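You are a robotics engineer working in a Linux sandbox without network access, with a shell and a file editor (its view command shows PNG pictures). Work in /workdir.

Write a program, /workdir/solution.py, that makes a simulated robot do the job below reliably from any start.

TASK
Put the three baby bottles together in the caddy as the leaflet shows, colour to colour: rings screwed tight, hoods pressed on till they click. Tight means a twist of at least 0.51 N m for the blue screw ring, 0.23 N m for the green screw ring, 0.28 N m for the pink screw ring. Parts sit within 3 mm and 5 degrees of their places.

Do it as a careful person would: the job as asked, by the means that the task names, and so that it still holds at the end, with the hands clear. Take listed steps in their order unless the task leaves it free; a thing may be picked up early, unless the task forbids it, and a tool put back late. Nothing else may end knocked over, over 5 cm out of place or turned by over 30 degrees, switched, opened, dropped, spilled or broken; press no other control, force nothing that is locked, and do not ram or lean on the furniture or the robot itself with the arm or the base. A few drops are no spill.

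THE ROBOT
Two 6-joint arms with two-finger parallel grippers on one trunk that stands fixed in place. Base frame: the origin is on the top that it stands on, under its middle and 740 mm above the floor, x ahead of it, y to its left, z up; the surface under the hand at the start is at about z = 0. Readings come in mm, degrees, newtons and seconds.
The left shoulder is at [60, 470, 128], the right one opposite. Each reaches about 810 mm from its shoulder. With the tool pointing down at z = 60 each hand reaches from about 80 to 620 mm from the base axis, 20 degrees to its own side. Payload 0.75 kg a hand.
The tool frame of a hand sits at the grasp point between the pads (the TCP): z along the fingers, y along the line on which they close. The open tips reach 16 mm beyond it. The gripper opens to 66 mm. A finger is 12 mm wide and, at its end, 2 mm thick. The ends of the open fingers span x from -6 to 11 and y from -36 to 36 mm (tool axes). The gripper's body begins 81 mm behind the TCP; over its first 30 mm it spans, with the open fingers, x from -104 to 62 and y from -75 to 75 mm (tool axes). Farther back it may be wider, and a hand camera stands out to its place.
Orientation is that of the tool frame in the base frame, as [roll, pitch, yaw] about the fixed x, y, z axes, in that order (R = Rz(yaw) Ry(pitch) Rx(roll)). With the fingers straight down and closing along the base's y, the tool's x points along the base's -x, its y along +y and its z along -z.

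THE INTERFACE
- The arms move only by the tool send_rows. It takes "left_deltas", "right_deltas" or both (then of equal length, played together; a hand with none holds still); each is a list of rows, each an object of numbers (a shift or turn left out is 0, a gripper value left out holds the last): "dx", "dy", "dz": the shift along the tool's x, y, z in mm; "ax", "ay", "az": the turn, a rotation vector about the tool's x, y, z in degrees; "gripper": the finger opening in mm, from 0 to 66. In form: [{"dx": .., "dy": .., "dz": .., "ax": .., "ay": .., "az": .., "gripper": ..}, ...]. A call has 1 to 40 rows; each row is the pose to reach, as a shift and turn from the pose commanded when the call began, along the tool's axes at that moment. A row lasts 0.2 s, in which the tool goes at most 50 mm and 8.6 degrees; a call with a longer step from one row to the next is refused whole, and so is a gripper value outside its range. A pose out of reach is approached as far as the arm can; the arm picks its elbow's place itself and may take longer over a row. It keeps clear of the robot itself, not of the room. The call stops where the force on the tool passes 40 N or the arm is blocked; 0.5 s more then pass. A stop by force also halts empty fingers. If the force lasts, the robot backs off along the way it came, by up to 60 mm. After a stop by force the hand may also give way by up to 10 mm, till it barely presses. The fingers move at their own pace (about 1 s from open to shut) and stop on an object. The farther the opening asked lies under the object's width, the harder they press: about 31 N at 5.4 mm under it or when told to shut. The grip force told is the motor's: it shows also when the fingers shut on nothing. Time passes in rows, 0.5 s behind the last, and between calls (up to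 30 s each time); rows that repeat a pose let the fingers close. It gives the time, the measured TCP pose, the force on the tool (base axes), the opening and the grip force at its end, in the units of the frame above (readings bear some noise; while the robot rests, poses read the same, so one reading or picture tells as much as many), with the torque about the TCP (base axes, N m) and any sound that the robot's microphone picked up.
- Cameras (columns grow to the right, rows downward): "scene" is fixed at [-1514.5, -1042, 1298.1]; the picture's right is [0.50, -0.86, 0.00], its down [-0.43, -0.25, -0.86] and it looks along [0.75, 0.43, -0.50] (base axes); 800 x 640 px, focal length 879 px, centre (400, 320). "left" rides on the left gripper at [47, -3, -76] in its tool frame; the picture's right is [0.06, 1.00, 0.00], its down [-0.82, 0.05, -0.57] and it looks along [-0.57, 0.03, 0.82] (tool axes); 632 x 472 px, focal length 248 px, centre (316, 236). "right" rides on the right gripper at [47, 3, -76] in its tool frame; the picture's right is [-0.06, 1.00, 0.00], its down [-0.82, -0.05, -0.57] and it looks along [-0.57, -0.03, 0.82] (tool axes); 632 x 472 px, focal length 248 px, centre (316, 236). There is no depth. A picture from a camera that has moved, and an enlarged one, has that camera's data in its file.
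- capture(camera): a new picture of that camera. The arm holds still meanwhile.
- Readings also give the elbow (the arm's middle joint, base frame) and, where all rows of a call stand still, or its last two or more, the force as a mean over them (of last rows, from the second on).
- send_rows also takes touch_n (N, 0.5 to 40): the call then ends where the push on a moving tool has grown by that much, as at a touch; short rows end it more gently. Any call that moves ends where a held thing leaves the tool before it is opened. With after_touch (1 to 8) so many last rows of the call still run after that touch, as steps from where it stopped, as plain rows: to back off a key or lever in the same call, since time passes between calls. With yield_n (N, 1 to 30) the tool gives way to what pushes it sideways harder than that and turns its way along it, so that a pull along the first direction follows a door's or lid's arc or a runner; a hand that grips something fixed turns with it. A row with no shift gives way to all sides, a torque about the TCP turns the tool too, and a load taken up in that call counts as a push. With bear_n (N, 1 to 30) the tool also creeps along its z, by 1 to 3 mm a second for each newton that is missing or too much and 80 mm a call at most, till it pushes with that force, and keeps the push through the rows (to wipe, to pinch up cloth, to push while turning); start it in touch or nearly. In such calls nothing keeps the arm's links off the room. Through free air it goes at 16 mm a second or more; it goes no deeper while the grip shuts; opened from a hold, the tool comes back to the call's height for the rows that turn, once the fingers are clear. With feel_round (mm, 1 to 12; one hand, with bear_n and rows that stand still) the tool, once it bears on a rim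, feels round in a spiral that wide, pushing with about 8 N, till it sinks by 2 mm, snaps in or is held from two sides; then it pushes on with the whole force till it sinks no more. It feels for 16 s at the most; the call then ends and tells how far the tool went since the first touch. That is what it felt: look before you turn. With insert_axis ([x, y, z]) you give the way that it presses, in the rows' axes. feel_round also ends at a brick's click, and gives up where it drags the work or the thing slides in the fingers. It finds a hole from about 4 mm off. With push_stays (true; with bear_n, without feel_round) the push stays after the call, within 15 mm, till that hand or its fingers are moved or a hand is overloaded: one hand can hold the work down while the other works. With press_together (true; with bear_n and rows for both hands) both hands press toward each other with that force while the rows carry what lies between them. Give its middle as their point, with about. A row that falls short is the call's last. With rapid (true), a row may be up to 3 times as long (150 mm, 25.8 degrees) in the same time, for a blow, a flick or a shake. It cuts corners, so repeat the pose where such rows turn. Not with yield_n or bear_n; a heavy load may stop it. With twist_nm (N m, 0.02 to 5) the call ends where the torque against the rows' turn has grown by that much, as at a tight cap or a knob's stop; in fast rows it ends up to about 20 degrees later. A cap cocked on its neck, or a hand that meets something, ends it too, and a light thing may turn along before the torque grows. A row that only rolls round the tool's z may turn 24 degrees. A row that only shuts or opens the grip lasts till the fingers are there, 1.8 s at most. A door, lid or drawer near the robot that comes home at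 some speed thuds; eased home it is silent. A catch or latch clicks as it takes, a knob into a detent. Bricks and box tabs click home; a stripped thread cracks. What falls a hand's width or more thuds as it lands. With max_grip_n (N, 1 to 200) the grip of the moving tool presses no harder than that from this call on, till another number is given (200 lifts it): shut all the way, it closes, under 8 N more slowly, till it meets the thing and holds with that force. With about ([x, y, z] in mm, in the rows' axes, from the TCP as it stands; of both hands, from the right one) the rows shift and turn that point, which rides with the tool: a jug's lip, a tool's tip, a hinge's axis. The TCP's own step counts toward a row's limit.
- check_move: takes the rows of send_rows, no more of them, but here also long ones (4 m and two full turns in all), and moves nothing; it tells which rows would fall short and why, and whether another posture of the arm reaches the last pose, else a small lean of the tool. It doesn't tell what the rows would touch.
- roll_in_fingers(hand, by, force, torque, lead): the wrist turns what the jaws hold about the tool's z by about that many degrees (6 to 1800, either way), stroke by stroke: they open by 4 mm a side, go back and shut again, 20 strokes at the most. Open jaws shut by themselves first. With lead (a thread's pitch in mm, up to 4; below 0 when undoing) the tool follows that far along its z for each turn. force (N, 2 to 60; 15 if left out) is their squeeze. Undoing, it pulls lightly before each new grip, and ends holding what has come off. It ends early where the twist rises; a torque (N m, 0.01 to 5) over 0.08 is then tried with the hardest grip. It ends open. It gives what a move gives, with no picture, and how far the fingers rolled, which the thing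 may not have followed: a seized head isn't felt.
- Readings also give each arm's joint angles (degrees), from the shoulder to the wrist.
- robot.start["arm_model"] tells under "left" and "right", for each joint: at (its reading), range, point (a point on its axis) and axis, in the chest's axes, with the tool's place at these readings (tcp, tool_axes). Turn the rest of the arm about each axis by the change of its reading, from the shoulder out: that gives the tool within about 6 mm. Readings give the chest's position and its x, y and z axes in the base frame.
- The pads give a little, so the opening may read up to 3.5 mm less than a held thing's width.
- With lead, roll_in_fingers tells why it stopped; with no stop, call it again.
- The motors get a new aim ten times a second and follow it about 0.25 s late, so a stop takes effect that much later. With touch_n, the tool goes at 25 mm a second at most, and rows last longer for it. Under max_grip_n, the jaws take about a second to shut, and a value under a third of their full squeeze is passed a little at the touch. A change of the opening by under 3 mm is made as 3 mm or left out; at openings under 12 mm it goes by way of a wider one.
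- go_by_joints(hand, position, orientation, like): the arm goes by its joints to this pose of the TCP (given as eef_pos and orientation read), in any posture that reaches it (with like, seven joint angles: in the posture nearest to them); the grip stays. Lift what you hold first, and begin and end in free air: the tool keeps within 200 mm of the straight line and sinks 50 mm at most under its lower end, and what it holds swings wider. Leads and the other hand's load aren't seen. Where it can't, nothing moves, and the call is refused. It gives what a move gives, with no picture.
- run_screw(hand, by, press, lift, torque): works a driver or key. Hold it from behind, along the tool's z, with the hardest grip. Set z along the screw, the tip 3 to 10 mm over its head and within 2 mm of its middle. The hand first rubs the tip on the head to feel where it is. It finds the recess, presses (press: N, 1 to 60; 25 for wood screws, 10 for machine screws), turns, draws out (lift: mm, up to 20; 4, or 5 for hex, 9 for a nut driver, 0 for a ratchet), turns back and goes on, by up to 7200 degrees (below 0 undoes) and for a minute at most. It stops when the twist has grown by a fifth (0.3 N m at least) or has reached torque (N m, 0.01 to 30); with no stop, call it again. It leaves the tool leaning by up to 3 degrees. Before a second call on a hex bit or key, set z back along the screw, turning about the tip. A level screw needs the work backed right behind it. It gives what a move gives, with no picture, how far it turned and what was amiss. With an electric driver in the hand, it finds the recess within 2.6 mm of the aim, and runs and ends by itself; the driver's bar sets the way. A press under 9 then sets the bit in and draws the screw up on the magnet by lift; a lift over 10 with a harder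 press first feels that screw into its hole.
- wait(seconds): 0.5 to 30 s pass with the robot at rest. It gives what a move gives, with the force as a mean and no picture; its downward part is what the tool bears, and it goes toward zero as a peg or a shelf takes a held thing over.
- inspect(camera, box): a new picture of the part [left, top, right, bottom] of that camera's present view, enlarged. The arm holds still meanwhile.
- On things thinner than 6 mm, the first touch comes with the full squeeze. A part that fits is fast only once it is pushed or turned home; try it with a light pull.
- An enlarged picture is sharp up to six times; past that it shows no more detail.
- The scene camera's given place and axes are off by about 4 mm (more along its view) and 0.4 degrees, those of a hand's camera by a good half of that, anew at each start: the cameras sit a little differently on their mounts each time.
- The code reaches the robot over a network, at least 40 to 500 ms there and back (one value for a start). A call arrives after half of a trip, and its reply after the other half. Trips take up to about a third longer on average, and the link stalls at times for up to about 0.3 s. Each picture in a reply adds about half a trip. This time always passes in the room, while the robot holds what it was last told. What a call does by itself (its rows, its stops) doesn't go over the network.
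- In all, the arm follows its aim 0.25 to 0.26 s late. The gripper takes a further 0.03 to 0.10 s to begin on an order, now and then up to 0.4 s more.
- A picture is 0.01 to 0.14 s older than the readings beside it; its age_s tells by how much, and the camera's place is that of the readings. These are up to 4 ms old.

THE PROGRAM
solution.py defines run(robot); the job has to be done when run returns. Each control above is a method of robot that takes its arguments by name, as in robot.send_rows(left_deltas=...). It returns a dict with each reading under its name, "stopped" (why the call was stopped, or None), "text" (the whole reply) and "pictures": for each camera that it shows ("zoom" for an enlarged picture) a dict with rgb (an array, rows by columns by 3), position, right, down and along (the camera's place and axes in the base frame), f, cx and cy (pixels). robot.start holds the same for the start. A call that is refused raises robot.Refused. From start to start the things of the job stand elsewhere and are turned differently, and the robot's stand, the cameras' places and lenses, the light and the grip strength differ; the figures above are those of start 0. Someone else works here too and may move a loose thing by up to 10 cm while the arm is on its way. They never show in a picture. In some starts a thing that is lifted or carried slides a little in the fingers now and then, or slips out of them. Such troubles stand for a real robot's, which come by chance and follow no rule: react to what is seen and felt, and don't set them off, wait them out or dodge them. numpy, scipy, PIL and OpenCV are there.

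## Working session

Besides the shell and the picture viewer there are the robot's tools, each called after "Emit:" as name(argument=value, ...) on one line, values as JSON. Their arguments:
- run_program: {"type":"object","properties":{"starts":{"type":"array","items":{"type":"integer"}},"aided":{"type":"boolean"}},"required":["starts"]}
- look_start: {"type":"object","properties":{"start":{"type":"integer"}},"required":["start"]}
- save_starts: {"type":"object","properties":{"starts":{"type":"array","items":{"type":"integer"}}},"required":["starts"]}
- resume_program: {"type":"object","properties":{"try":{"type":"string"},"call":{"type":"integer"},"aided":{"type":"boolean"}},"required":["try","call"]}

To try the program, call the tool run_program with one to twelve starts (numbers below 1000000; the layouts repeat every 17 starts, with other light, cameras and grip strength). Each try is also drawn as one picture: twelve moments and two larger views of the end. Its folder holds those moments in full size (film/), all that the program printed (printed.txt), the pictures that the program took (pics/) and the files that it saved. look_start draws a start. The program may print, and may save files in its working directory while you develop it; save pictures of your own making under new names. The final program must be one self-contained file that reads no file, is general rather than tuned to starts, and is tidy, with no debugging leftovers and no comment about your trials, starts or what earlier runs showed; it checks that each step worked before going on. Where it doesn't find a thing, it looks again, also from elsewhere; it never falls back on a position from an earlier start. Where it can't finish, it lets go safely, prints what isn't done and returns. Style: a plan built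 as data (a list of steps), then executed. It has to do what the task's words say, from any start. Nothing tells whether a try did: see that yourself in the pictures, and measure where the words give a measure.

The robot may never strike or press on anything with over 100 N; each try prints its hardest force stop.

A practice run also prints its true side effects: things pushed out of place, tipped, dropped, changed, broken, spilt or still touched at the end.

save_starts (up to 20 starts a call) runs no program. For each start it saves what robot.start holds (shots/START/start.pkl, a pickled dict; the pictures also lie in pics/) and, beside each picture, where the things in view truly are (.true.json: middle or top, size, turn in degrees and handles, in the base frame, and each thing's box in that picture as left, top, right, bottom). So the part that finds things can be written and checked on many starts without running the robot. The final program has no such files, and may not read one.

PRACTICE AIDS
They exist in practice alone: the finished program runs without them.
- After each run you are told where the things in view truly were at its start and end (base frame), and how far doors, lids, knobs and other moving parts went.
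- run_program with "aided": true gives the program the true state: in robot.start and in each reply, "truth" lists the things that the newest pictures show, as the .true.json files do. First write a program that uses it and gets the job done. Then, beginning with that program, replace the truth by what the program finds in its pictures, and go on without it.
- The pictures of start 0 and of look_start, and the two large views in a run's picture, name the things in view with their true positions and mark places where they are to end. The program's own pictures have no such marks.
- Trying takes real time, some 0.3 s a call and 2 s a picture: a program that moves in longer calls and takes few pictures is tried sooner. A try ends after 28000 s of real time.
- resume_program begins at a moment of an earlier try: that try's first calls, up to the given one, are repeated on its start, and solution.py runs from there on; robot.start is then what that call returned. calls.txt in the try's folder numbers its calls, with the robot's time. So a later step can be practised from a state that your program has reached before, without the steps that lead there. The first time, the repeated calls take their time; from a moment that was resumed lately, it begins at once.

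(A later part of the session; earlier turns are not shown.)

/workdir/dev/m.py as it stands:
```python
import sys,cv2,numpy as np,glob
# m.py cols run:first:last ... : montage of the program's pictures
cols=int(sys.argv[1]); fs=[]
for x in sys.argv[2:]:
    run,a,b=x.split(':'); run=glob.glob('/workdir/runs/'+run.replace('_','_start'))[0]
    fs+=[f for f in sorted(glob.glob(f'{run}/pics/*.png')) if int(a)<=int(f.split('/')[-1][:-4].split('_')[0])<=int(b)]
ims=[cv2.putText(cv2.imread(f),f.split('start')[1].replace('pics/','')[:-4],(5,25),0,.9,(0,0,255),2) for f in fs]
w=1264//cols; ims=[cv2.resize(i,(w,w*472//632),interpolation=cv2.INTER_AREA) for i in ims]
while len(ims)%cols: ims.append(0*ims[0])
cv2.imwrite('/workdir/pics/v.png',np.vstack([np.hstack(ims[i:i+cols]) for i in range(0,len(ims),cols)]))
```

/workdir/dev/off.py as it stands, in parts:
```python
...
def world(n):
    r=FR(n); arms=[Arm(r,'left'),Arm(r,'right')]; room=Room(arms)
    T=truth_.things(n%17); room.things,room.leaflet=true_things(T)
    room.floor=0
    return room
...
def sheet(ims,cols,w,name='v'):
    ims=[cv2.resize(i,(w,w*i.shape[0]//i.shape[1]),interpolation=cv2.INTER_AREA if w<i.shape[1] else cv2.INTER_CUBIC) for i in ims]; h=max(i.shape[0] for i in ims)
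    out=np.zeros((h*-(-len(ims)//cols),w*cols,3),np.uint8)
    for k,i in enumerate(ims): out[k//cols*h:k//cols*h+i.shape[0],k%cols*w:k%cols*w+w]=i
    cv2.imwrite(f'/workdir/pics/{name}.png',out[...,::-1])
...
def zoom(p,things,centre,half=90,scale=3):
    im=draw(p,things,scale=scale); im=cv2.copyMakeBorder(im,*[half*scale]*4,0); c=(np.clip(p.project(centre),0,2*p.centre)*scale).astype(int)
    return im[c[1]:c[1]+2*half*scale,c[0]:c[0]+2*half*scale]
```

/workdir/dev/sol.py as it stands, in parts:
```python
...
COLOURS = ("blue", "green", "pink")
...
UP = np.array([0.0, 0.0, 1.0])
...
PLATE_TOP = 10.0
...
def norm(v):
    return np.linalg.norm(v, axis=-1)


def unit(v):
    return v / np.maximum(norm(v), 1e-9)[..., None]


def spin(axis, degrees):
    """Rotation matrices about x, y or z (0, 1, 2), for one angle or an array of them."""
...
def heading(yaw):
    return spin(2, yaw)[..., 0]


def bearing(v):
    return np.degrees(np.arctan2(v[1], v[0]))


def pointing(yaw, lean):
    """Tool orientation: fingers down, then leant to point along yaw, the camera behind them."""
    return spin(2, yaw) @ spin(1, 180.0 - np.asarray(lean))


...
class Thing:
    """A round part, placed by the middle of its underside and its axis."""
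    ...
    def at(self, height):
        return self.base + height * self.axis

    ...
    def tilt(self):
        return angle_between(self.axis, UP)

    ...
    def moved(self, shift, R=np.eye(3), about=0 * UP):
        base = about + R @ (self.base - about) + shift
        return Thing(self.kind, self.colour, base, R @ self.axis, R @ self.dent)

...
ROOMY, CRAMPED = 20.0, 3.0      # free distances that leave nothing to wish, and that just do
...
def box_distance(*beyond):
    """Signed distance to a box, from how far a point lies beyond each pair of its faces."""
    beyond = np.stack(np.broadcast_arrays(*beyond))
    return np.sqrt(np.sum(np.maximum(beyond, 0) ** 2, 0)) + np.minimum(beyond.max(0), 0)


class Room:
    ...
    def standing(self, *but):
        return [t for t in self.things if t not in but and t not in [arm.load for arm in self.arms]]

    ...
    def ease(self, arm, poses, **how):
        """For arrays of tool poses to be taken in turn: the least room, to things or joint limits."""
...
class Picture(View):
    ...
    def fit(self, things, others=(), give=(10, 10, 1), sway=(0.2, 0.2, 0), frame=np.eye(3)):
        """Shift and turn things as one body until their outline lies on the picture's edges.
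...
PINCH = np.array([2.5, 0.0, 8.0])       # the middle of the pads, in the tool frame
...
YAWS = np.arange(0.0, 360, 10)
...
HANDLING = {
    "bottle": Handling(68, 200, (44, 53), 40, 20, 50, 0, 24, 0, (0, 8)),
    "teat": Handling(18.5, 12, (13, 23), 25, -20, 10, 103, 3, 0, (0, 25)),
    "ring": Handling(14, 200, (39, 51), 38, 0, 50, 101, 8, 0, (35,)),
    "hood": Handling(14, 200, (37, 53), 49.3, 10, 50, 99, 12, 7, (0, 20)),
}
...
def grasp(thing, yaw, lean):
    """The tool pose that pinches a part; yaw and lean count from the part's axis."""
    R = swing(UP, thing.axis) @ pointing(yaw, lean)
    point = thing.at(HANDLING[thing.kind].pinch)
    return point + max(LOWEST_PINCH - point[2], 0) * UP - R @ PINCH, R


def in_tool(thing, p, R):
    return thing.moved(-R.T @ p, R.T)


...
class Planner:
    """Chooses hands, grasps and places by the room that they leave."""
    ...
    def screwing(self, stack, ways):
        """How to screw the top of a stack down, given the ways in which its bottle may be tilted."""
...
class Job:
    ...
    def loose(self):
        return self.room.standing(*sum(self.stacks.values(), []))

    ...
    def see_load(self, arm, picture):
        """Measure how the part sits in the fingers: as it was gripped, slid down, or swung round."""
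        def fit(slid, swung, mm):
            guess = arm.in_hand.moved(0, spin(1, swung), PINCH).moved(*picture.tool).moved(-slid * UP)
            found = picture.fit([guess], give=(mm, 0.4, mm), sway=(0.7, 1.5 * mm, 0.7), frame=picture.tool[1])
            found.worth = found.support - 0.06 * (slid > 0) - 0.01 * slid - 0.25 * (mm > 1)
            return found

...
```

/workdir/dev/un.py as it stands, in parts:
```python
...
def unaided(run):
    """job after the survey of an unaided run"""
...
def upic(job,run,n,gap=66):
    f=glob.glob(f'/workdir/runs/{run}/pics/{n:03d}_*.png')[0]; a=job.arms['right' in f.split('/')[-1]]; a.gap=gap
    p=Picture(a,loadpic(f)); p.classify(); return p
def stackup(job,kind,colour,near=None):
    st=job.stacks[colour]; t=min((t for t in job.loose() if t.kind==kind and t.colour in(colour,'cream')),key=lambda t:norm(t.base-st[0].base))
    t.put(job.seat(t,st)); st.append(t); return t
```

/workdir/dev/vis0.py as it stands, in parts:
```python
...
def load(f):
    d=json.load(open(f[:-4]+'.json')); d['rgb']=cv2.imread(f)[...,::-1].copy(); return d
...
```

View /workdir/pics/v.png

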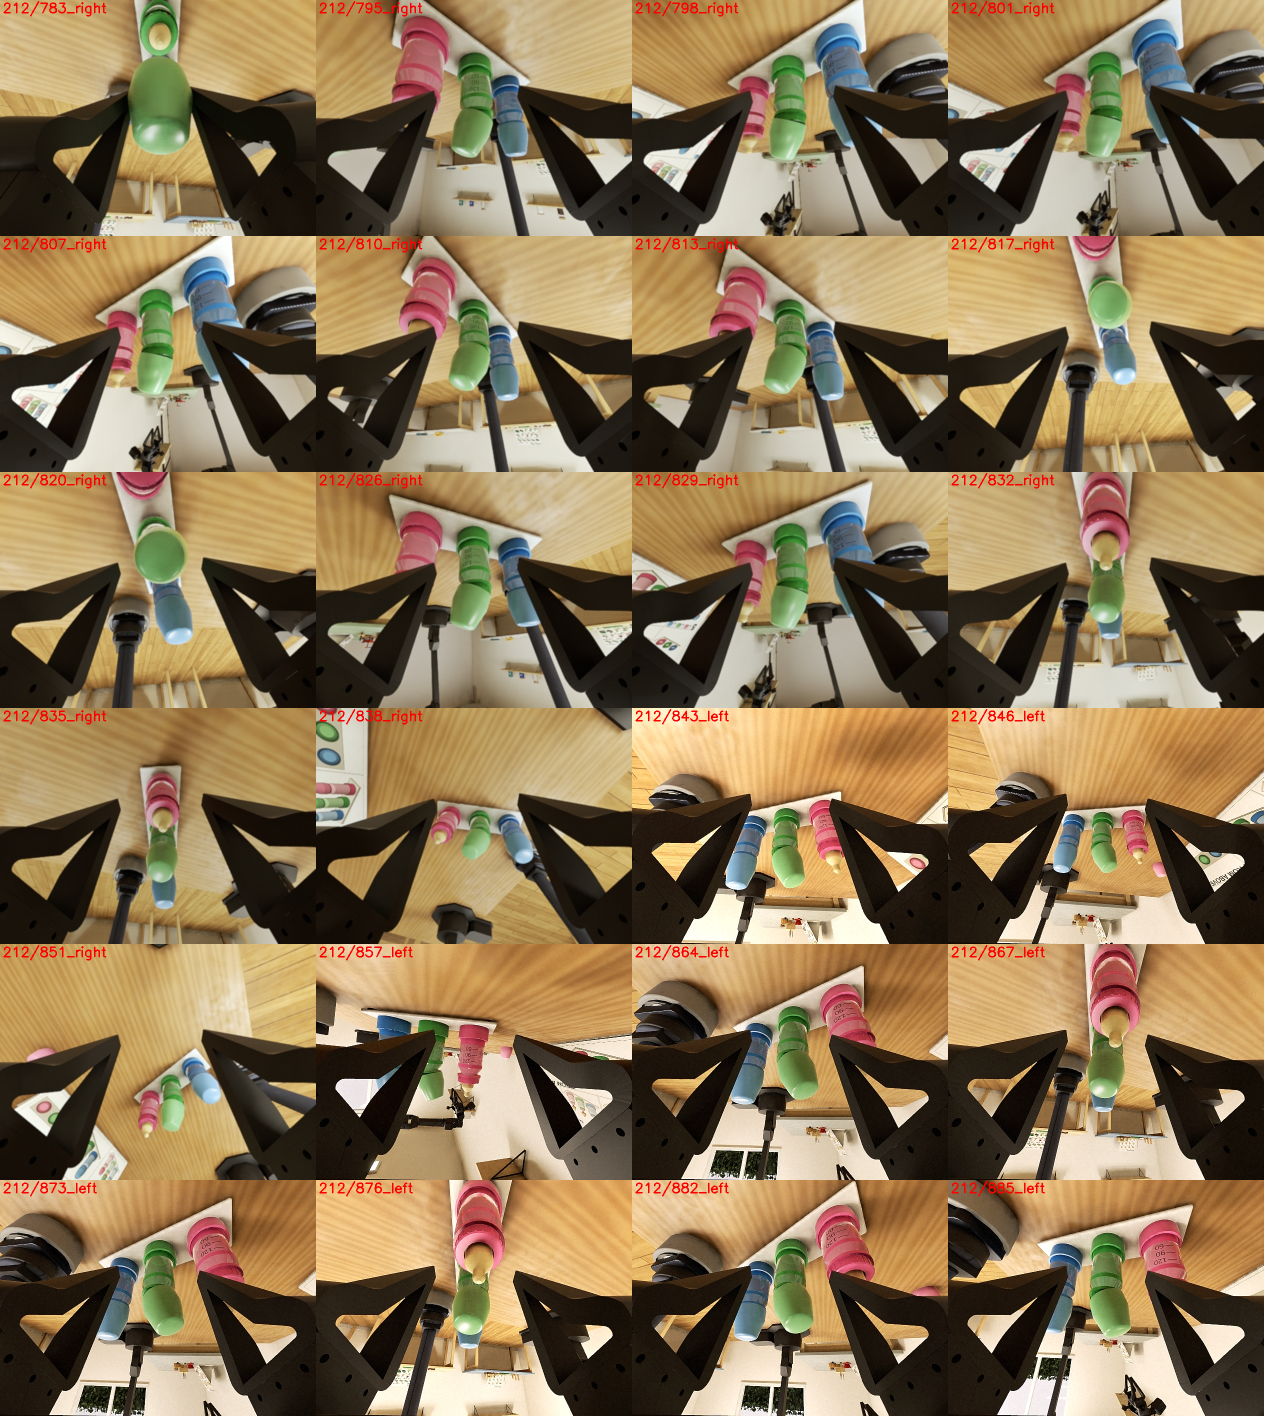

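```bash
cd /workdir; python3 - <<'E'
import json,glob
for f in glob.glob('shots/210/pics/000_scene.true.json'):
    for t in json.load(open(f))if isinstance(json.load(open(f)),list) else json.load(open(f))['things']:
        if 'caddy' in t['name']: print(t)
E
cat > dev/t36.py <<'E'
import sys; sys.path.insert(0,'/workdir/dev')
from off import *
def built(n,shift,yaw):
    room=world(n); cups=[t for t in room.things if t.kind=='cup']; mid=cups[1].base.copy()
    cups=[c.moved(shift,spin(2,yaw),mid) for c in cups]; stacks={}
    for c in cups:
        stacks[c.colour]=[c]+[Thing(k,c.colour,[*c.base[:2],PLATE_TOP+HANDLING[k].seat]) for k in('bottle','teat','ring')]
    room.things=[t for t in room.things if t.kind=='hood']+sum(stacks.values(),[])
    return room,stacks
def plan(room,stacks,colour):
    st=stacks[colour]; middle=stacks['green'][0].base; row=unit(stacks['pink'][0].base-middle)
    inward=[w for w in(row,-row) if w@(st[-1].base-middle)<42]
    try: h=Planner(room).screwing(st,inward); return f"{h.arm.name[0]}{h.lean:+d}/{h.first-h.last:.0f}/{abs(heading(h.yaw-10)@h.way):.1f}"
    except Trouble: return 'none'
if __name__=='__main__':
  for n in range(17):
    room,stacks=built(n,0*UP,0); print(n,[(stacks[c][0].base[:2].round().tolist(),plan(room,stacks,c)) for c in COLOURS])
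  for n in (6,8,13):
    for dx,dy in ((30,0),(40,0),(28,28),(28,-28),(60,0),(80,0)):
        print(n,dx,dy,[(yaw,plan(*built(n,np.array([dx,dy,0]),yaw),'blue')) for yaw in(-24,0,24)])
E
time python3 dev/t36.py
```

```text
{'name': 'bottle caddy', 'centre': [195.0, 26.0, 17.0], 'size': [250.0, 78.0, 34.0], 'yaw': -13.0, 'tilt': 0, 'foot_top_z': [0.0, 34.0], 'box': [394, 334, 440, 365]}
0 [([185.0, 148.0], 'l+0/320/0.1'), ([179.0, 64.0], 'l+0/330/0.1'), ([173.0, -20.0], 'l+10/100/0.1')]
1 [([398.0, -203.0], 'r+0/320/0.0'), ([410.0, -120.0], 'r+0/330/0.0'), ([422.0, -37.0], 'r+20/150/0.0')]
2 [([328.0, 47.0], 'l+10/270/0.0'), ([329.0, -37.0], 'r+0/320/0.0'), ([330.0, -121.0], 'r+0/320/0.0')]
3 [([189.0, -7.0], 'r+10/170/0.0'), ([273.0, -8.0], 'l+0/330/0.0'), ([357.0, -9.0], 'r+10/140/0.0')]
4 [([354.0, -57.0], 'r+0/330/0.1'), ([331.0, 24.0], 'l+0/320/0.1'), ([308.0, 105.0], 'l+0/330/0.1')]
5 [([329.0, 125.0], 'l+0/320/0.0'), ([326.0, 41.0], 'l+0/320/0.0'), ([323.0, -43.0], 'r+0/320/0.0')]
6 [([113.0, 45.0], 'l+30/100/0.3'), ([195.0, 26.0], 'l+0/320/0.1'), ([277.0, 7.0], 'l+0/330/0.1')]
7 [([330.0, -44.0], 'r+0/320/0.0'), ([318.0, -127.0], 'r+0/320/0.0'), ([306.0, -210.0], 'r+0/330/0.0')]
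8 [([113.0, -66.0], 'r-40/50/0.0'), ([191.0, -36.0], 'r+0/320/0.0'), ([269.0, -6.0], 'r+0/330/0.0')]
9 [([331.0, 41.0], 'l+10/250/0.1'), ([327.0, -43.0], 'r+0/320/0.1'), ([323.0, -127.0], 'r+0/320/0.1')]
10 [([356.0, -85.0], 'r+0/320/0.1'), ([272.0, -91.0], 'r+0/320/0.1'), ([188.0, -97.0], 'r+0/320/0.1')]
11 [([330.0, -136.0], 'r+0/320/0.1'), ([323.0, -52.0], 'r+0/320/0.1'), ([316.0, 32.0], 'l+10/240/0.1')]
12 [([348.0, -43.0], 'r+0/330/0.0'), ([265.0, -31.0], 'r+0/330/0.0'), ([182.0, -19.0], 'r+10/170/0.1')]
13 [([126.0, 77.0], 'l-30/130/0.0'), ([204.0, 47.0], 'l+0/320/0.0'), ([282.0, 17.0], 'l+0/330/0.0')]
14 [([338.0, 59.0], 'l+0/330/0.1'), ([332.0, -25.0], 'r+0/320/0.1'), ([326.0, -109.0], 'r+0/330/0.1')]
15 [([430.0, -167.0], 'r+0/320/0.1'), ([362.0, -118.0], 'r+0/320/0.1'), ([294.0, -69.0], 'r+0/320/0.1')]
16 [([323.0, -200.0], 'r+0/330/0.0'), ([307.0, -118.0], 'r+0/330/0.0'), ([291.0, -36.0], 'r+0/320/0.0')]
6 30 0 [(-24, 'l-10/150/0.1'), (0, 'l-20/120/0.1'), (24, 'r-30/100/0.2')]
6 40 0 [(-24, 'l+0/180/0.1'), (0, 'l-30/120/0.1'), (24, 'r-30/100/0.2')]
6 28 28 [(-24, 'l-10/150/0.1'), (0, 'l-30/130/0.1'), (24, 'l+20/110/1.0')]
6 28 -28 [(-24, 'l-10/110/0.1'), (0, 'l+30/100/0.1'), (24, 'r+30/110/0.2')]
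6 60 0 [(-24, 'l+0/320/0.1'), (0, 'l-10/160/0.1'), (24, 'r-20/110/0.0')]
6 80 0 [(-24, 'l+0/320/0.1'), (0, 'l+0/320/0.1'), (24, 'l+0/330/0.0')]
8 30 0 [(-24, 'r+20/90/1.0'), (0, 'r+20/140/0.0'), (24, 'r-10/160/0.1')]
8 40 0 [(-24, 'r-10/70/1.0'), (0, 'r-10/120/0.2'), (24, 'r+0/320/0.1')]
8 28 28 [(-24, 'l+20/70/1.0'), (0, 'r+30/120/0.0'), (24, 'r-10/150/0.1')]
8 28 -28 [(-24, 'r+20/110/1.0'), (0, 'r+20/140/0.0'), (24, 'r+0/330/0.1')]
8 60 0 [(-24, 'r-10/150/0.2'), (0, 'r+0/330/0.0'), (24, 'r+0/320/0.1')]
8 80 0 [(-24, 'r+0/330/0.1'), (0, 'r+0/320/0.0'), (24, 'r+0/320/0.1')]
13 30 0 [(-24, 'l+0/320/0.1'), (0, 'l-10/130/0.0'), (24, 'l-30/120/0.2')]
13 40 0 [(-24, 'l+0/320/0.1'), (0, 'l-10/160/0.0'), (24, 'l-10/130/0.4')]
13 28 28 [(-24, 'l+0/320/0.1'), (0, 'l-10/150/0.0'), (24, 'l-20/140/0.2')]
13 28 -28 [(-24, 'l+0/330/0.1'), (0, 'l-20/130/0.0'), (24, 'r+30/100/0.3')]
13 60 0 [(-24, 'l+0/320/0.1'), (0, 'l+0/320/0.0'), (24, 'l+0/330/0.1')]
13 80 0 [(-24, 'l+0/330/0.1'), (0, 'l+0/320/0.0'), (24, 'l+0/320/0.1')]
real	0m10.247s
user	0m10.250s
sys	0m0.116s
```

```bash
cd /workdir; cat > dev/t37.py <<'E'
import sys; sys.path.insert(0,'/workdir/dev')
from t36 import *
for n in (6,8,13):
    room=world(n); cups=[t for t in room.things if t.kind=='cup']; mid=cups[1].base; row=bearing(cups[2].base-mid)
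    others=[t for t in room.things if t.kind!='cup']; P=np.array([t.base for t in others]+[0*UP]); r=np.array([t.radius for t in others]+[52])
    for size in (24,34):
      for d in range(-60,61,20):
        out=[]
        for yaw in np.array((0,8,15,22))*(1 if n==8 else -1):
            free=np.min([box_distance(*(abs((P-mid-t*size*heading(d))@spin(2,row+t*yaw))[:,:2]-[125,39]).T)-r for t in(.25,.5,.75,1)],0)
            i=free.argmin()
            out.append(f"{yaw:3d} {plan(*built(n,size*heading(d),yaw),'blue'):14s} {free[i]:4.0f} {str((others+['mast'])[i])[:8]:8s}")
        print(n,size,f'{d:3d}',' | '.join(out))
E
python3 dev/t37.py
```

```text
6 24 -60   0 l-30/90/0.3       0 green bo |  -8 l+40/40/0.0      -9 green bo | -15 l-20/110/0.0     -5 green bo | -22 l+20/110/0.1     -3 green bo
6 24 -40   0 l-30/100/0.1      6 green bo |  -8 l-30/110/0.0     -8 green bo | -15 l-20/110/0.0     -8 green bo | -22 l+20/130/0.1     -5 green bo
6 24 -20   0 l+30/110/0.1     14 green bo |  -8 l-30/110/0.0     -2 green bo | -15 l-20/130/0.1     -8 green bo | -22 l-10/110/0.1     -5 green bo
6 24   0   0 l-30/110/0.1     20 mast     |  -8 l-20/130/0.0      6 green bo | -15 l+20/130/0.1     -3 green bo | -22 l-10/110/0.1     -1 green bo
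6 24  20   0 l+30/110/0.1     20 mast     |  -8 l-20/130/0.0      9 teat     | -15 l-20/130/0.1      0 teat     | -22 l-10/130/0.1     -2 teat    
6 24  40   0 l-30/120/0.1     19 teat     |  -8 l+30/120/0.0      2 teat     | -15 l-20/130/0.1     -8 teat     | -22 l+10/110/0.1     -8 teat    
6 24  60   0 l-30/120/0.1     15 teat     |  -8 l+30/130/0.0     -1 teat     | -15 l-20/130/0.0    -16 teat     | -22 l-10/90/0.1     -13 teat    
6 34 -60   0 l-30/90/0.3      -8 green bo |  -8 l-30/100/0.0    -17 green bo | -15 l-20/110/0.0    -14 green bo | -22 l-20/120/0.1    -12 green bo
6 34 -40   0 l+30/100/0.1      1 green bo |  -8 l+30/110/0.0    -16 green bo | -15 l-20/130/0.1    -18 green bo | -22 l-10/110/0.1    -15 green bo
6 34 -20   0 l-20/120/0.1     13 green bo |  -8 l+20/130/0.0     -4 green bo | -15 l-10/110/0.0    -17 green bo | -22 l+10/130/0.1    -14 green bo
6 34   0   0 l+20/130/0.1     21 green bo |  -8 l+20/130/0.0      8 green bo | -15 l-10/130/0.0     -6 green bo | -22 l+10/150/0.1     -9 green bo
6 34  20   0 l-30/120/0.1     20 teat     |  -8 l-20/130/0.0      7 teat     | -15 l-10/130/0.0      3 teat     | -22 l+10/150/0.1      0 green bo
6 34  40   0 l-20/130/0.1     11 teat     |  -8 l-20/130/0.0     -5 teat     | -15 l-10/110/0.0     -5 teat     | -22 l-10/150/0.1     -7 teat    
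6 34  60   0 l+30/120/0.1      6 teat     |  -8 l-20/130/0.0    -11 teat     | -15 l+20/130/0.1    -16 teat     | -22 l-10/130/0.1    -16 teat    
8 24 -60   0 r-30/140/0.0     28 mast     |   8 r-20/130/0.0     32 mast     |  15 r-10/100/0.1     35 mast     |  22 r-10/130/0.1     38 mast    
8 24 -40   0 r+30/140/0.0     29 mast     |   8 r-20/140/0.2     32 mast     |  15 r+10/110/0.1     35 mast     |  22 r-10/140/0.1     38 mast    
8 24 -20   0 r-20/130/0.0     29 mast     |   8 r+20/140/0.2     32 mast     |  15 r-10/130/0.1     35 mast     |  22 r+10/150/0.1     38 mast    
8 24   0   0 r+30/130/0.0     28 mast     |   8 r-20/140/0.2     31 mast     |  15 r+10/110/0.1     33 mast     |  22 r+10/150/0.1     36 mast    
8 24  20   0 r+30/130/0.0     26 mast     |   8 r-20/130/0.0     29 mast     |  15 r-10/110/0.1     32 mast     |  22 r+10/130/0.1     35 mast    
8 24  40   0 r-30/120/0.0     25 mast     |   8 r+20/120/0.0     27 mast     |  15 r-20/130/0.1     30 mast     |  22 r+10/110/0.1     33 mast    
8 24  60   0 r-40/50/0.0      22 mast     |   8 r-20/120/0.0     25 mast     |  15 r-20/120/0.1     28 mast     |  22 r-10/90/0.1      31 mast    
8 34 -60   0 r-20/130/0.0     31 mast     |   8 r-20/140/0.2     34 mast     |  15 r-10/130/0.1     37 mast     |  22 r+10/150/0.1     34 blue bot
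8 34 -40   0 r-20/140/0.0     31 mast     |   8 r-10/120/0.0     34 mast     |  15 r-10/150/0.1     37 mast     |  22 r-10/160/0.1     34 blue bot
8 34 -20   0 r-20/140/0.0     31 mast     |   8 r+10/130/0.0     34 mast     |  15 r-10/150/0.1     37 mast     |  22 r+0/220/0.1      40 mast    
8 34   0   0 r-20/140/0.0     30 mast     |   8 r-10/130/0.0     33 mast     |  15 r-10/150/0.1     35 teat     |  22 r+0/190/0.1      38 mast    
8 34  20   0 r-20/140/0.0     28 mast     |   8 r-10/120/0.0     31 mast     |  15 r+10/130/0.1     33 mast     |  22 r+10/150/0.1     36 mast    
8 34  40   0 r+30/120/0.0     25 mast     |   8 r+20/130/0.0     28 mast     |  15 r-10/110/0.1     31 mast     |  22 r+10/130/0.1     33 mast    
8 34  60   0 r-30/120/0.0     22 mast     |   8 r-20/120/0.0     25 mast     |  15 r+20/120/0.1     28 mast     |  22 r-10/100/0.1     30 mast    
13 24 -60   0 l+30/110/0.0     39 mast     |  -8 l-20/130/0.2     42 mast     | -15 l-10/110/0.1     45 mast     | -22 l-10/140/0.1     48 mast    
13 24 -40   0 l-20/130/0.0     41 mast     |  -8 l-10/110/0.0     44 mast     | -15 l+10/130/0.1     47 mast     | -22 l+10/160/0.1     50 mast    
13 24 -20   0 l-20/130/0.0     43 mast     |  -8 l-10/130/0.0     46 mast     | -15 l-10/150/0.1     49 mast     | -22 l+0/330/0.1      52 mast    
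13 24   0   0 l-10/110/0.2     45 mast     |  -8 l-10/150/0.0     48 mast     | -15 l-10/160/0.1     51 mast     | -22 l+0/330/0.1      53 green ri
13 24  20   0 l-10/130/0.2     46 mast     |  -8 l-10/150/0.0     49 mast     | -15 l-10/160/0.1     52 mast     | -22 l+0/330/0.1      48 green ri
13 24  40   0 l-10/110/0.2     46 mast     |  -8 l-10/130/0.0     49 mast     | -15 l-10/160/0.1     52 mast     | -22 l+0/330/0.1      42 teat    
13 24  60   0 l-20/130/0.0     45 mast     |  -8 l-10/130/0.0     49 mast     | -15 l-10/150/0.1     50 teat     | -22 l+0/180/0.1      38 teat    
13 34 -60   0 l-20/120/0.0     39 mast     |  -8 l+20/130/0.2     38 blue hoo | -15 l-10/130/0.1     41 blue hoo | -22 l+10/150/0.1     43 blue hoo
13 34 -40   0 l+20/130/0.0     42 mast     |  -8 l-10/130/0.0     37 blue hoo | -15 l-10/150/0.1     38 blue hoo | -22 l+0/330/0.1      42 blue hoo
13 34 -20   0 l-10/130/0.0     39 pink hoo |  -8 l-10/150/0.0     43 blue hoo | -15 l+0/330/0.1      41 blue hoo | -22 l+0/320/0.1      45 blue hoo
13 34   0   0 l-10/150/0.0     36 pink hoo |  -8 l+0/170/0.0      41 pink hoo | -15 l+0/330/0.1      49 blue hoo | -22 l+0/320/0.1      46 green ri
13 34  20   0 l-10/150/0.0     38 pink hoo |  -8 l+0/200/0.0      41 pink hoo | -15 l+0/320/0.1      48 pink hoo | -22 l+0/320/0.1      39 green ri
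13 34  40   0 l-10/150/0.0     46 pink hoo |  -8 l-10/160/0.0     46 pink hoo | -15 l+0/330/0.1      45 green ri | -22 l+0/320/0.1      35 green ri
13 34  60   0 l-10/130/0.2     48 mast     |  -8 l-10/150/0.0     50 green ri | -15 l-10/160/0.1     40 teat     | -22 l+0/330/0.1      28 teat    
```

```bash
cd /workdir; cat > dev/t38.py <<'E'
import sys; sys.path.insert(0,'/workdir/dev')
from t36 import *
import time
def freedom(room,cup):
    R=pointing(YAWS[:,None],np.array([-10,0,10])); p=cup.at(115)-R@PINCH
    return max((room.ease(arm,[(p,R)],skip=room.things)>CRAMPED).mean() for arm in room.arms)
for n in range(17):
    room=world(n); cups=[t for t in room.things if t.kind=='cup']; print(n,[round(float(freedom(room,c)),2) for c in cups],end='; ')
print()
for n in (6,8,13):
    room=world(n); cups=[t for t in room.things if t.kind=='cup']; mid=cups[1].base; t0=time.time(); out=[]
    for d in range(0,360,20):
        for yaw in range(-21,22,7):
            f=[round(float(freedom(room,c.moved(32*heading(d),spin(2,yaw),mid))),2) for c in cups]; out.append((min(f),d,yaw,f))
    print(n,time.time()-t0)
    for o in sorted(out)[::-1][:12:2]: print('  ',o,plan(*built(n,32*heading(o[1]),o[2]),'blue'))
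E
python3 dev/t38.py
```

```text
0 [0.89, 0.64, 0.28]; 1 [0.93, 0.94, 0.36]; 2 [0.93, 0.92, 0.93]; 3 [0.64, 0.94, 0.71]; 4 [0.94, 0.92, 0.94]; 5 [0.93, 0.92, 0.92]; 6 [0.0, 0.67, 0.94]; 7 [0.93, 0.93, 0.94]; 8 [0.0, 0.67, 0.94]; 9 [0.93, 0.93, 0.93]; 10 [0.93, 0.92, 0.75]; 11 [0.92, 0.93, 0.92]; 12 [0.94, 0.94, 0.46]; 13 [0.0, 0.79, 0.94]; 14 [0.94, 0.92, 0.94]; 15 [0.92, 0.92, 0.92]; 16 [0.94, 0.94, 0.93]; 
6 1.5504639148712158
   (0.28, 20, -21, [0.28, 0.92, 0.93]) l-10/150/0.1
   (0.26, 0, -21, [0.26, 0.92, 0.93]) l+10/130/0.1
   (0.22, 60, -21, [0.22, 0.88, 0.94]) l+10/110/0.1
   (0.22, 0, -14, [0.22, 0.92, 0.93]) l-10/110/0.1
   (0.19, 340, -14, [0.19, 0.92, 0.92]) l+20/130/0.1
   (0.19, 20, -7, [0.19, 0.92, 0.93]) l-20/130/0.0
8 1.5478973388671875
   (0.44, 340, 21, [0.44, 0.92, 0.94]) r-10/160/0.0
   (0.3, 320, 21, [0.3, 0.92, 0.94]) r+10/150/0.0
   (0.28, 340, 14, [0.28, 0.92, 0.94]) r-10/150/0.1
   (0.26, 300, 21, [0.26, 0.88, 0.94]) r+10/130/0.0
   (0.24, 40, 21, [0.24, 0.81, 0.93]) r-10/130/0.0
   (0.22, 340, 7, [0.22, 0.92, 0.93]) r-10/120/0.0
13 1.629568338394165
   (0.69, 20, -21, [0.69, 0.93, 0.93]) l+0/320/0.0
   (0.67, 0, -21, [0.67, 0.93, 0.93]) l+0/320/0.0
   (0.64, 60, -21, [0.64, 0.93, 0.94]) l+0/330/0.0
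   (0.64, 0, -14, [0.64, 0.93, 0.88]) l+0/330/0.1
   (0.49, 320, -21, [0.49, 0.92, 0.93]) l+0/180/0.0
   (0.42, 20, -7, [0.42, 0.93, 0.92]) l-10/160/0.0
```

```bash
cd /workdir; sed -n '/^73[0-9] /,/^75[0-9] /p' runs/061_start212/calls.txt | tr '\n' ';' | cut -c1-900; echo; ls runs/061_start205/pics/*.png | xargs -n1 basename | sed 's/_left.png/L/;s/_right.png/R/' | sed -n 32,75p| tr '\n' ' '; python3 dev/m.py 4 061_212:762:783 061_205:205:330
```

```text
730 1258.2 s send_rows;731 1260.0 s send_rows;732 1260.6 s check_move;733 1263.8 s send_rows;734 1264.1 s capture;735 1265.0 s check_move;736 1268.8 s send_rows;737 1269.1 s capture;738 1269.7 s check_move;739 1270.9 s send_rows;740 1271.2 s capture;741 1272.8 s send_rows;742 1273.8 s send_rows;743 1275.6 s send_rows;744 1276.0 s check_move;745 1277.4 s send_rows;746 1277.7 s capture;747 1279.7 s check_move;748 1283.6 s send_rows;749 1283.9 s capture;750 1285.7 s check_move;

163R 166R 175R 193R 198R 201R 218R 232R 235R 239R 245R 248R 253R 256R 260R 269R 287R 293L 296L 306L 318L 321L 324L 330L 334L 337L 343R 346R 354R 366R 369R 372R 381R 391R 395R 443R 447R 450R 459R 473R 477R 529R 535L 538L 
```

View /workdir/pics/v.png

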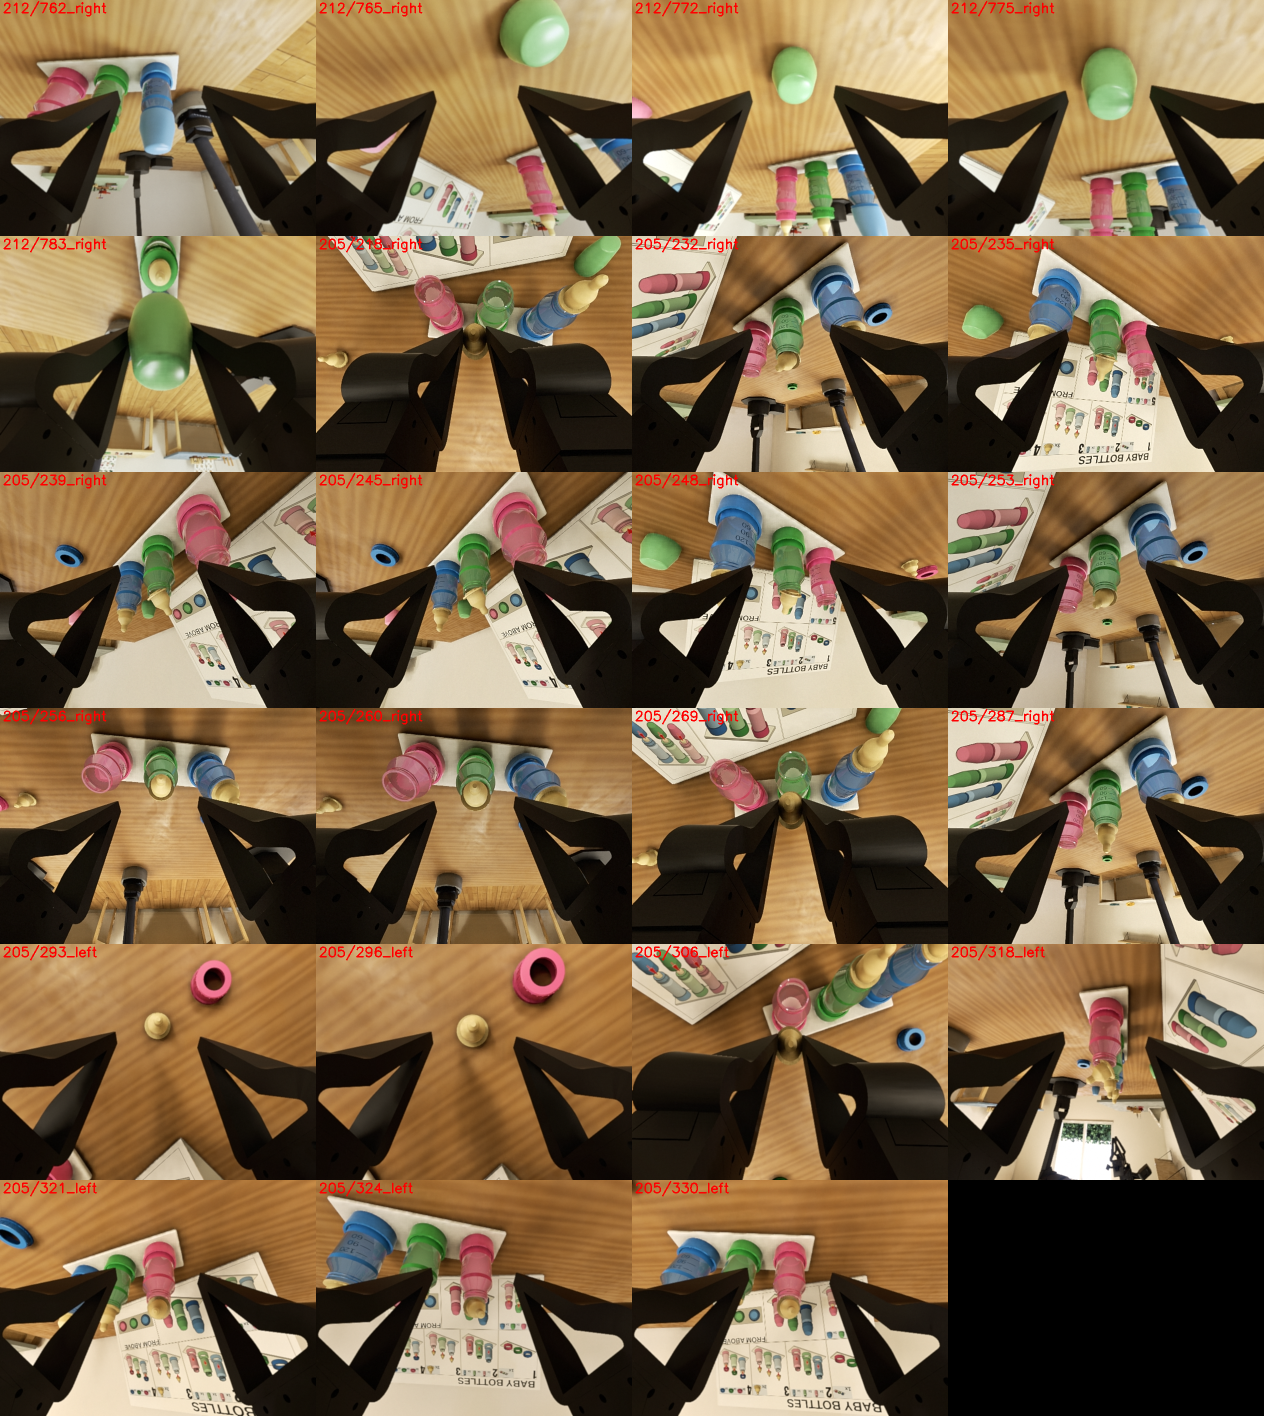

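Emit:
save_starts(starts=[212,205])

```text
shots/212: start.pkl, pics/000_scene.true.json, pics/000_right.true.json, pics/000_left.true.json
shots/205: start.pkl, pics/000_scene.true.json, pics/000_right.true.json, pics/000_left.true.json
```

```bash
cd /workdir; cat > /tmp/a.py <<'E'
import sys; sys.path.insert(0,'/workdir/dev')
from un import *
np.set_printoptions(precision=1)
ims=[]
def peek(job,run,n,kind,colour,gap,cad=None):
    p=upic(job,run,n,gap); arm=p.arm; st=job.stacks[colour]
    t=min((t for t in job.loose() if t.kind==kind and t.colour in(colour,'cream')),key=lambda t:norm(t.base-st[0].base))
    R=p.tool[1]; lean=round(np.degrees(np.arcsin(R[2,0])),-1); 
    arm.load=t; arm.in_hand=in_tool(t,*grasp(t,0,lean)); g=arm.in_hand.moved(*p.tool)
    job.see_load(arm,p); b=st[0].base.copy()
    f=p.fit(st,job.room.standing(*st)+p.held,give=(6,6,1.5),sway=(.2,.2,5))
    fw=unit(np.cross(UP,R[:,1])); fw*=np.sign(fw@-R[:,0]); M=np.array([fw,np.cross(UP,fw),UP])
    print(run,n,'lean',lean,'load d',M@(p.held[0].base-g.base),'tilt',p.held[0].tilt.round(1),'stack',f.thing.base,'d',M@(f.thing.base-b),'sup',round(f.support,2),round(f.seen,2),'fw',fw)
    ims.append(zoom(p,p.held+f.things,(p.held[0].middle+st[-1].at(st[-1].height))/2,100,3)); arm.load=arm.in_hand=None
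    return t
def checks(job,run,ns,colour):
    st=job.stacks[colour]
    for n in ns:
        p=upic(job,run,n); f=p.fit(st,job.room.standing(*st),give=(6,6,1.5),sway=(.2,.2,5)); print('   check',n,f.thing.base,round(f.support,2))
run='061_start205'; job=unaided(run)
for c in COLOURS: stackup(job,'bottle',c)
peek(job,run,175,'teat','blue',19); checks(job,run,[193],'blue'); stackup(job,'teat','blue')
peek(job,run,218,'teat','green',19); checks(job,run,[232,235,239],'green')
peek(job,run,269,'teat','green',19); stackup(job,'teat','green')
peek(job,run,306,'teat','pink',19); checks(job,run,[318,321,324],'pink')
run='059_start213'; job=unaided(run)
for c in COLOURS: stackup(job,'bottle',c)
peek(job,run,179,'teat','blue',19); checks(job,run,[194,197,200],'blue')
run='061_start212'; job=unaided(run)
for k in('bottle','teat','ring'):
  for c in COLOURS: stackup(job,k,c)
for c in COLOURS:
    job.stacks[c][-1].base[2]-=6
    for t in job.stacks[c]: t.base=t.base+[6,-2,0]
stackup(job,'hood','blue')
peek(job,run,783,'hood','green',48); checks(job,run,[795,798,801],'green')
sheet(ims,3,440)
E
python3 /tmp/a.py
```

```text
061_start205 175 lean 20.0 load d [14.1  0.  -1.2] tilt 5.3 stack [ 403.4 -206.    10.4] d [ 0.6 -0.2  0.4] sup 0.94 1.0 fw [ 0.8 -0.6 -0. ]
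   check 193 [ 403.  -206.2   10.4] 0.68
061_start205 218 lean 40.0 load d [ 16.7  -0.  -16.5] tilt 23.6 stack [ 413.  -122.    10.5] d [ 2.2 -0.3  0.5] sup 0.83 0.7 fw [-1.  0. -0.]
   check 232 [ 414.9 -121.8   10.2] 0.73
   check 235 [ 415.4 -122.4   10.7] 0.8
   check 239 [ 414.6 -123.    10.4] 0.65
061_start205 269 lean 40.0 load d [ 14.4  -0.5 -15. ] tilt 24.8 stack [ 414.  -121.3   10.7] d [ 1.4 -0.8  0.7] sup 0.83 0.69 fw [-1.   0.2 -0. ]
061_start205 306 lean 30.0 load d [ 14.6   0.2 -10.3] tilt 15.5 stack [427.6 -41.3  10.5] d [-1.2  1.7  0.5] sup 0.85 0.79 fw [-0.9  0.5 -0. ]
   check 318 [426.7 -39.3   9.8] 0.75
   check 321 [425.8 -39.4   9.4] 0.69
   check 324 [425.9 -39.2   9.7] 0.73
059_start213 179 lean 20.0 load d [14.6 -0.3 -5. ] tilt 6.7 stack [325.4  41.3  10.1] d [0.6 1.5 0.1] sup 0.8 0.85 fw [ 0.  1. -0.]
   check 194 [326.9  41.3  10. ] 0.71
   check 197 [327.4  41.   10.1] 0.76
   check 200 [326.5  40.7   9.6] 0.63
061_start212 783 lean -10.0 load d [-5.4  1.1 -2.5] tilt 5.0 stack [196.4 -38.2   9.4] d [ 0.6 -1.6 -0.6] sup 0.83 0.92 fw [-0.9 -0.3  0. ]
   check 795 [196.9 -39.    9.2] 0.51
   check 798 [197.3 -40.8   9.3] 0.59
   check 801 [197.6 -40.5   9.5] 0.58
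```

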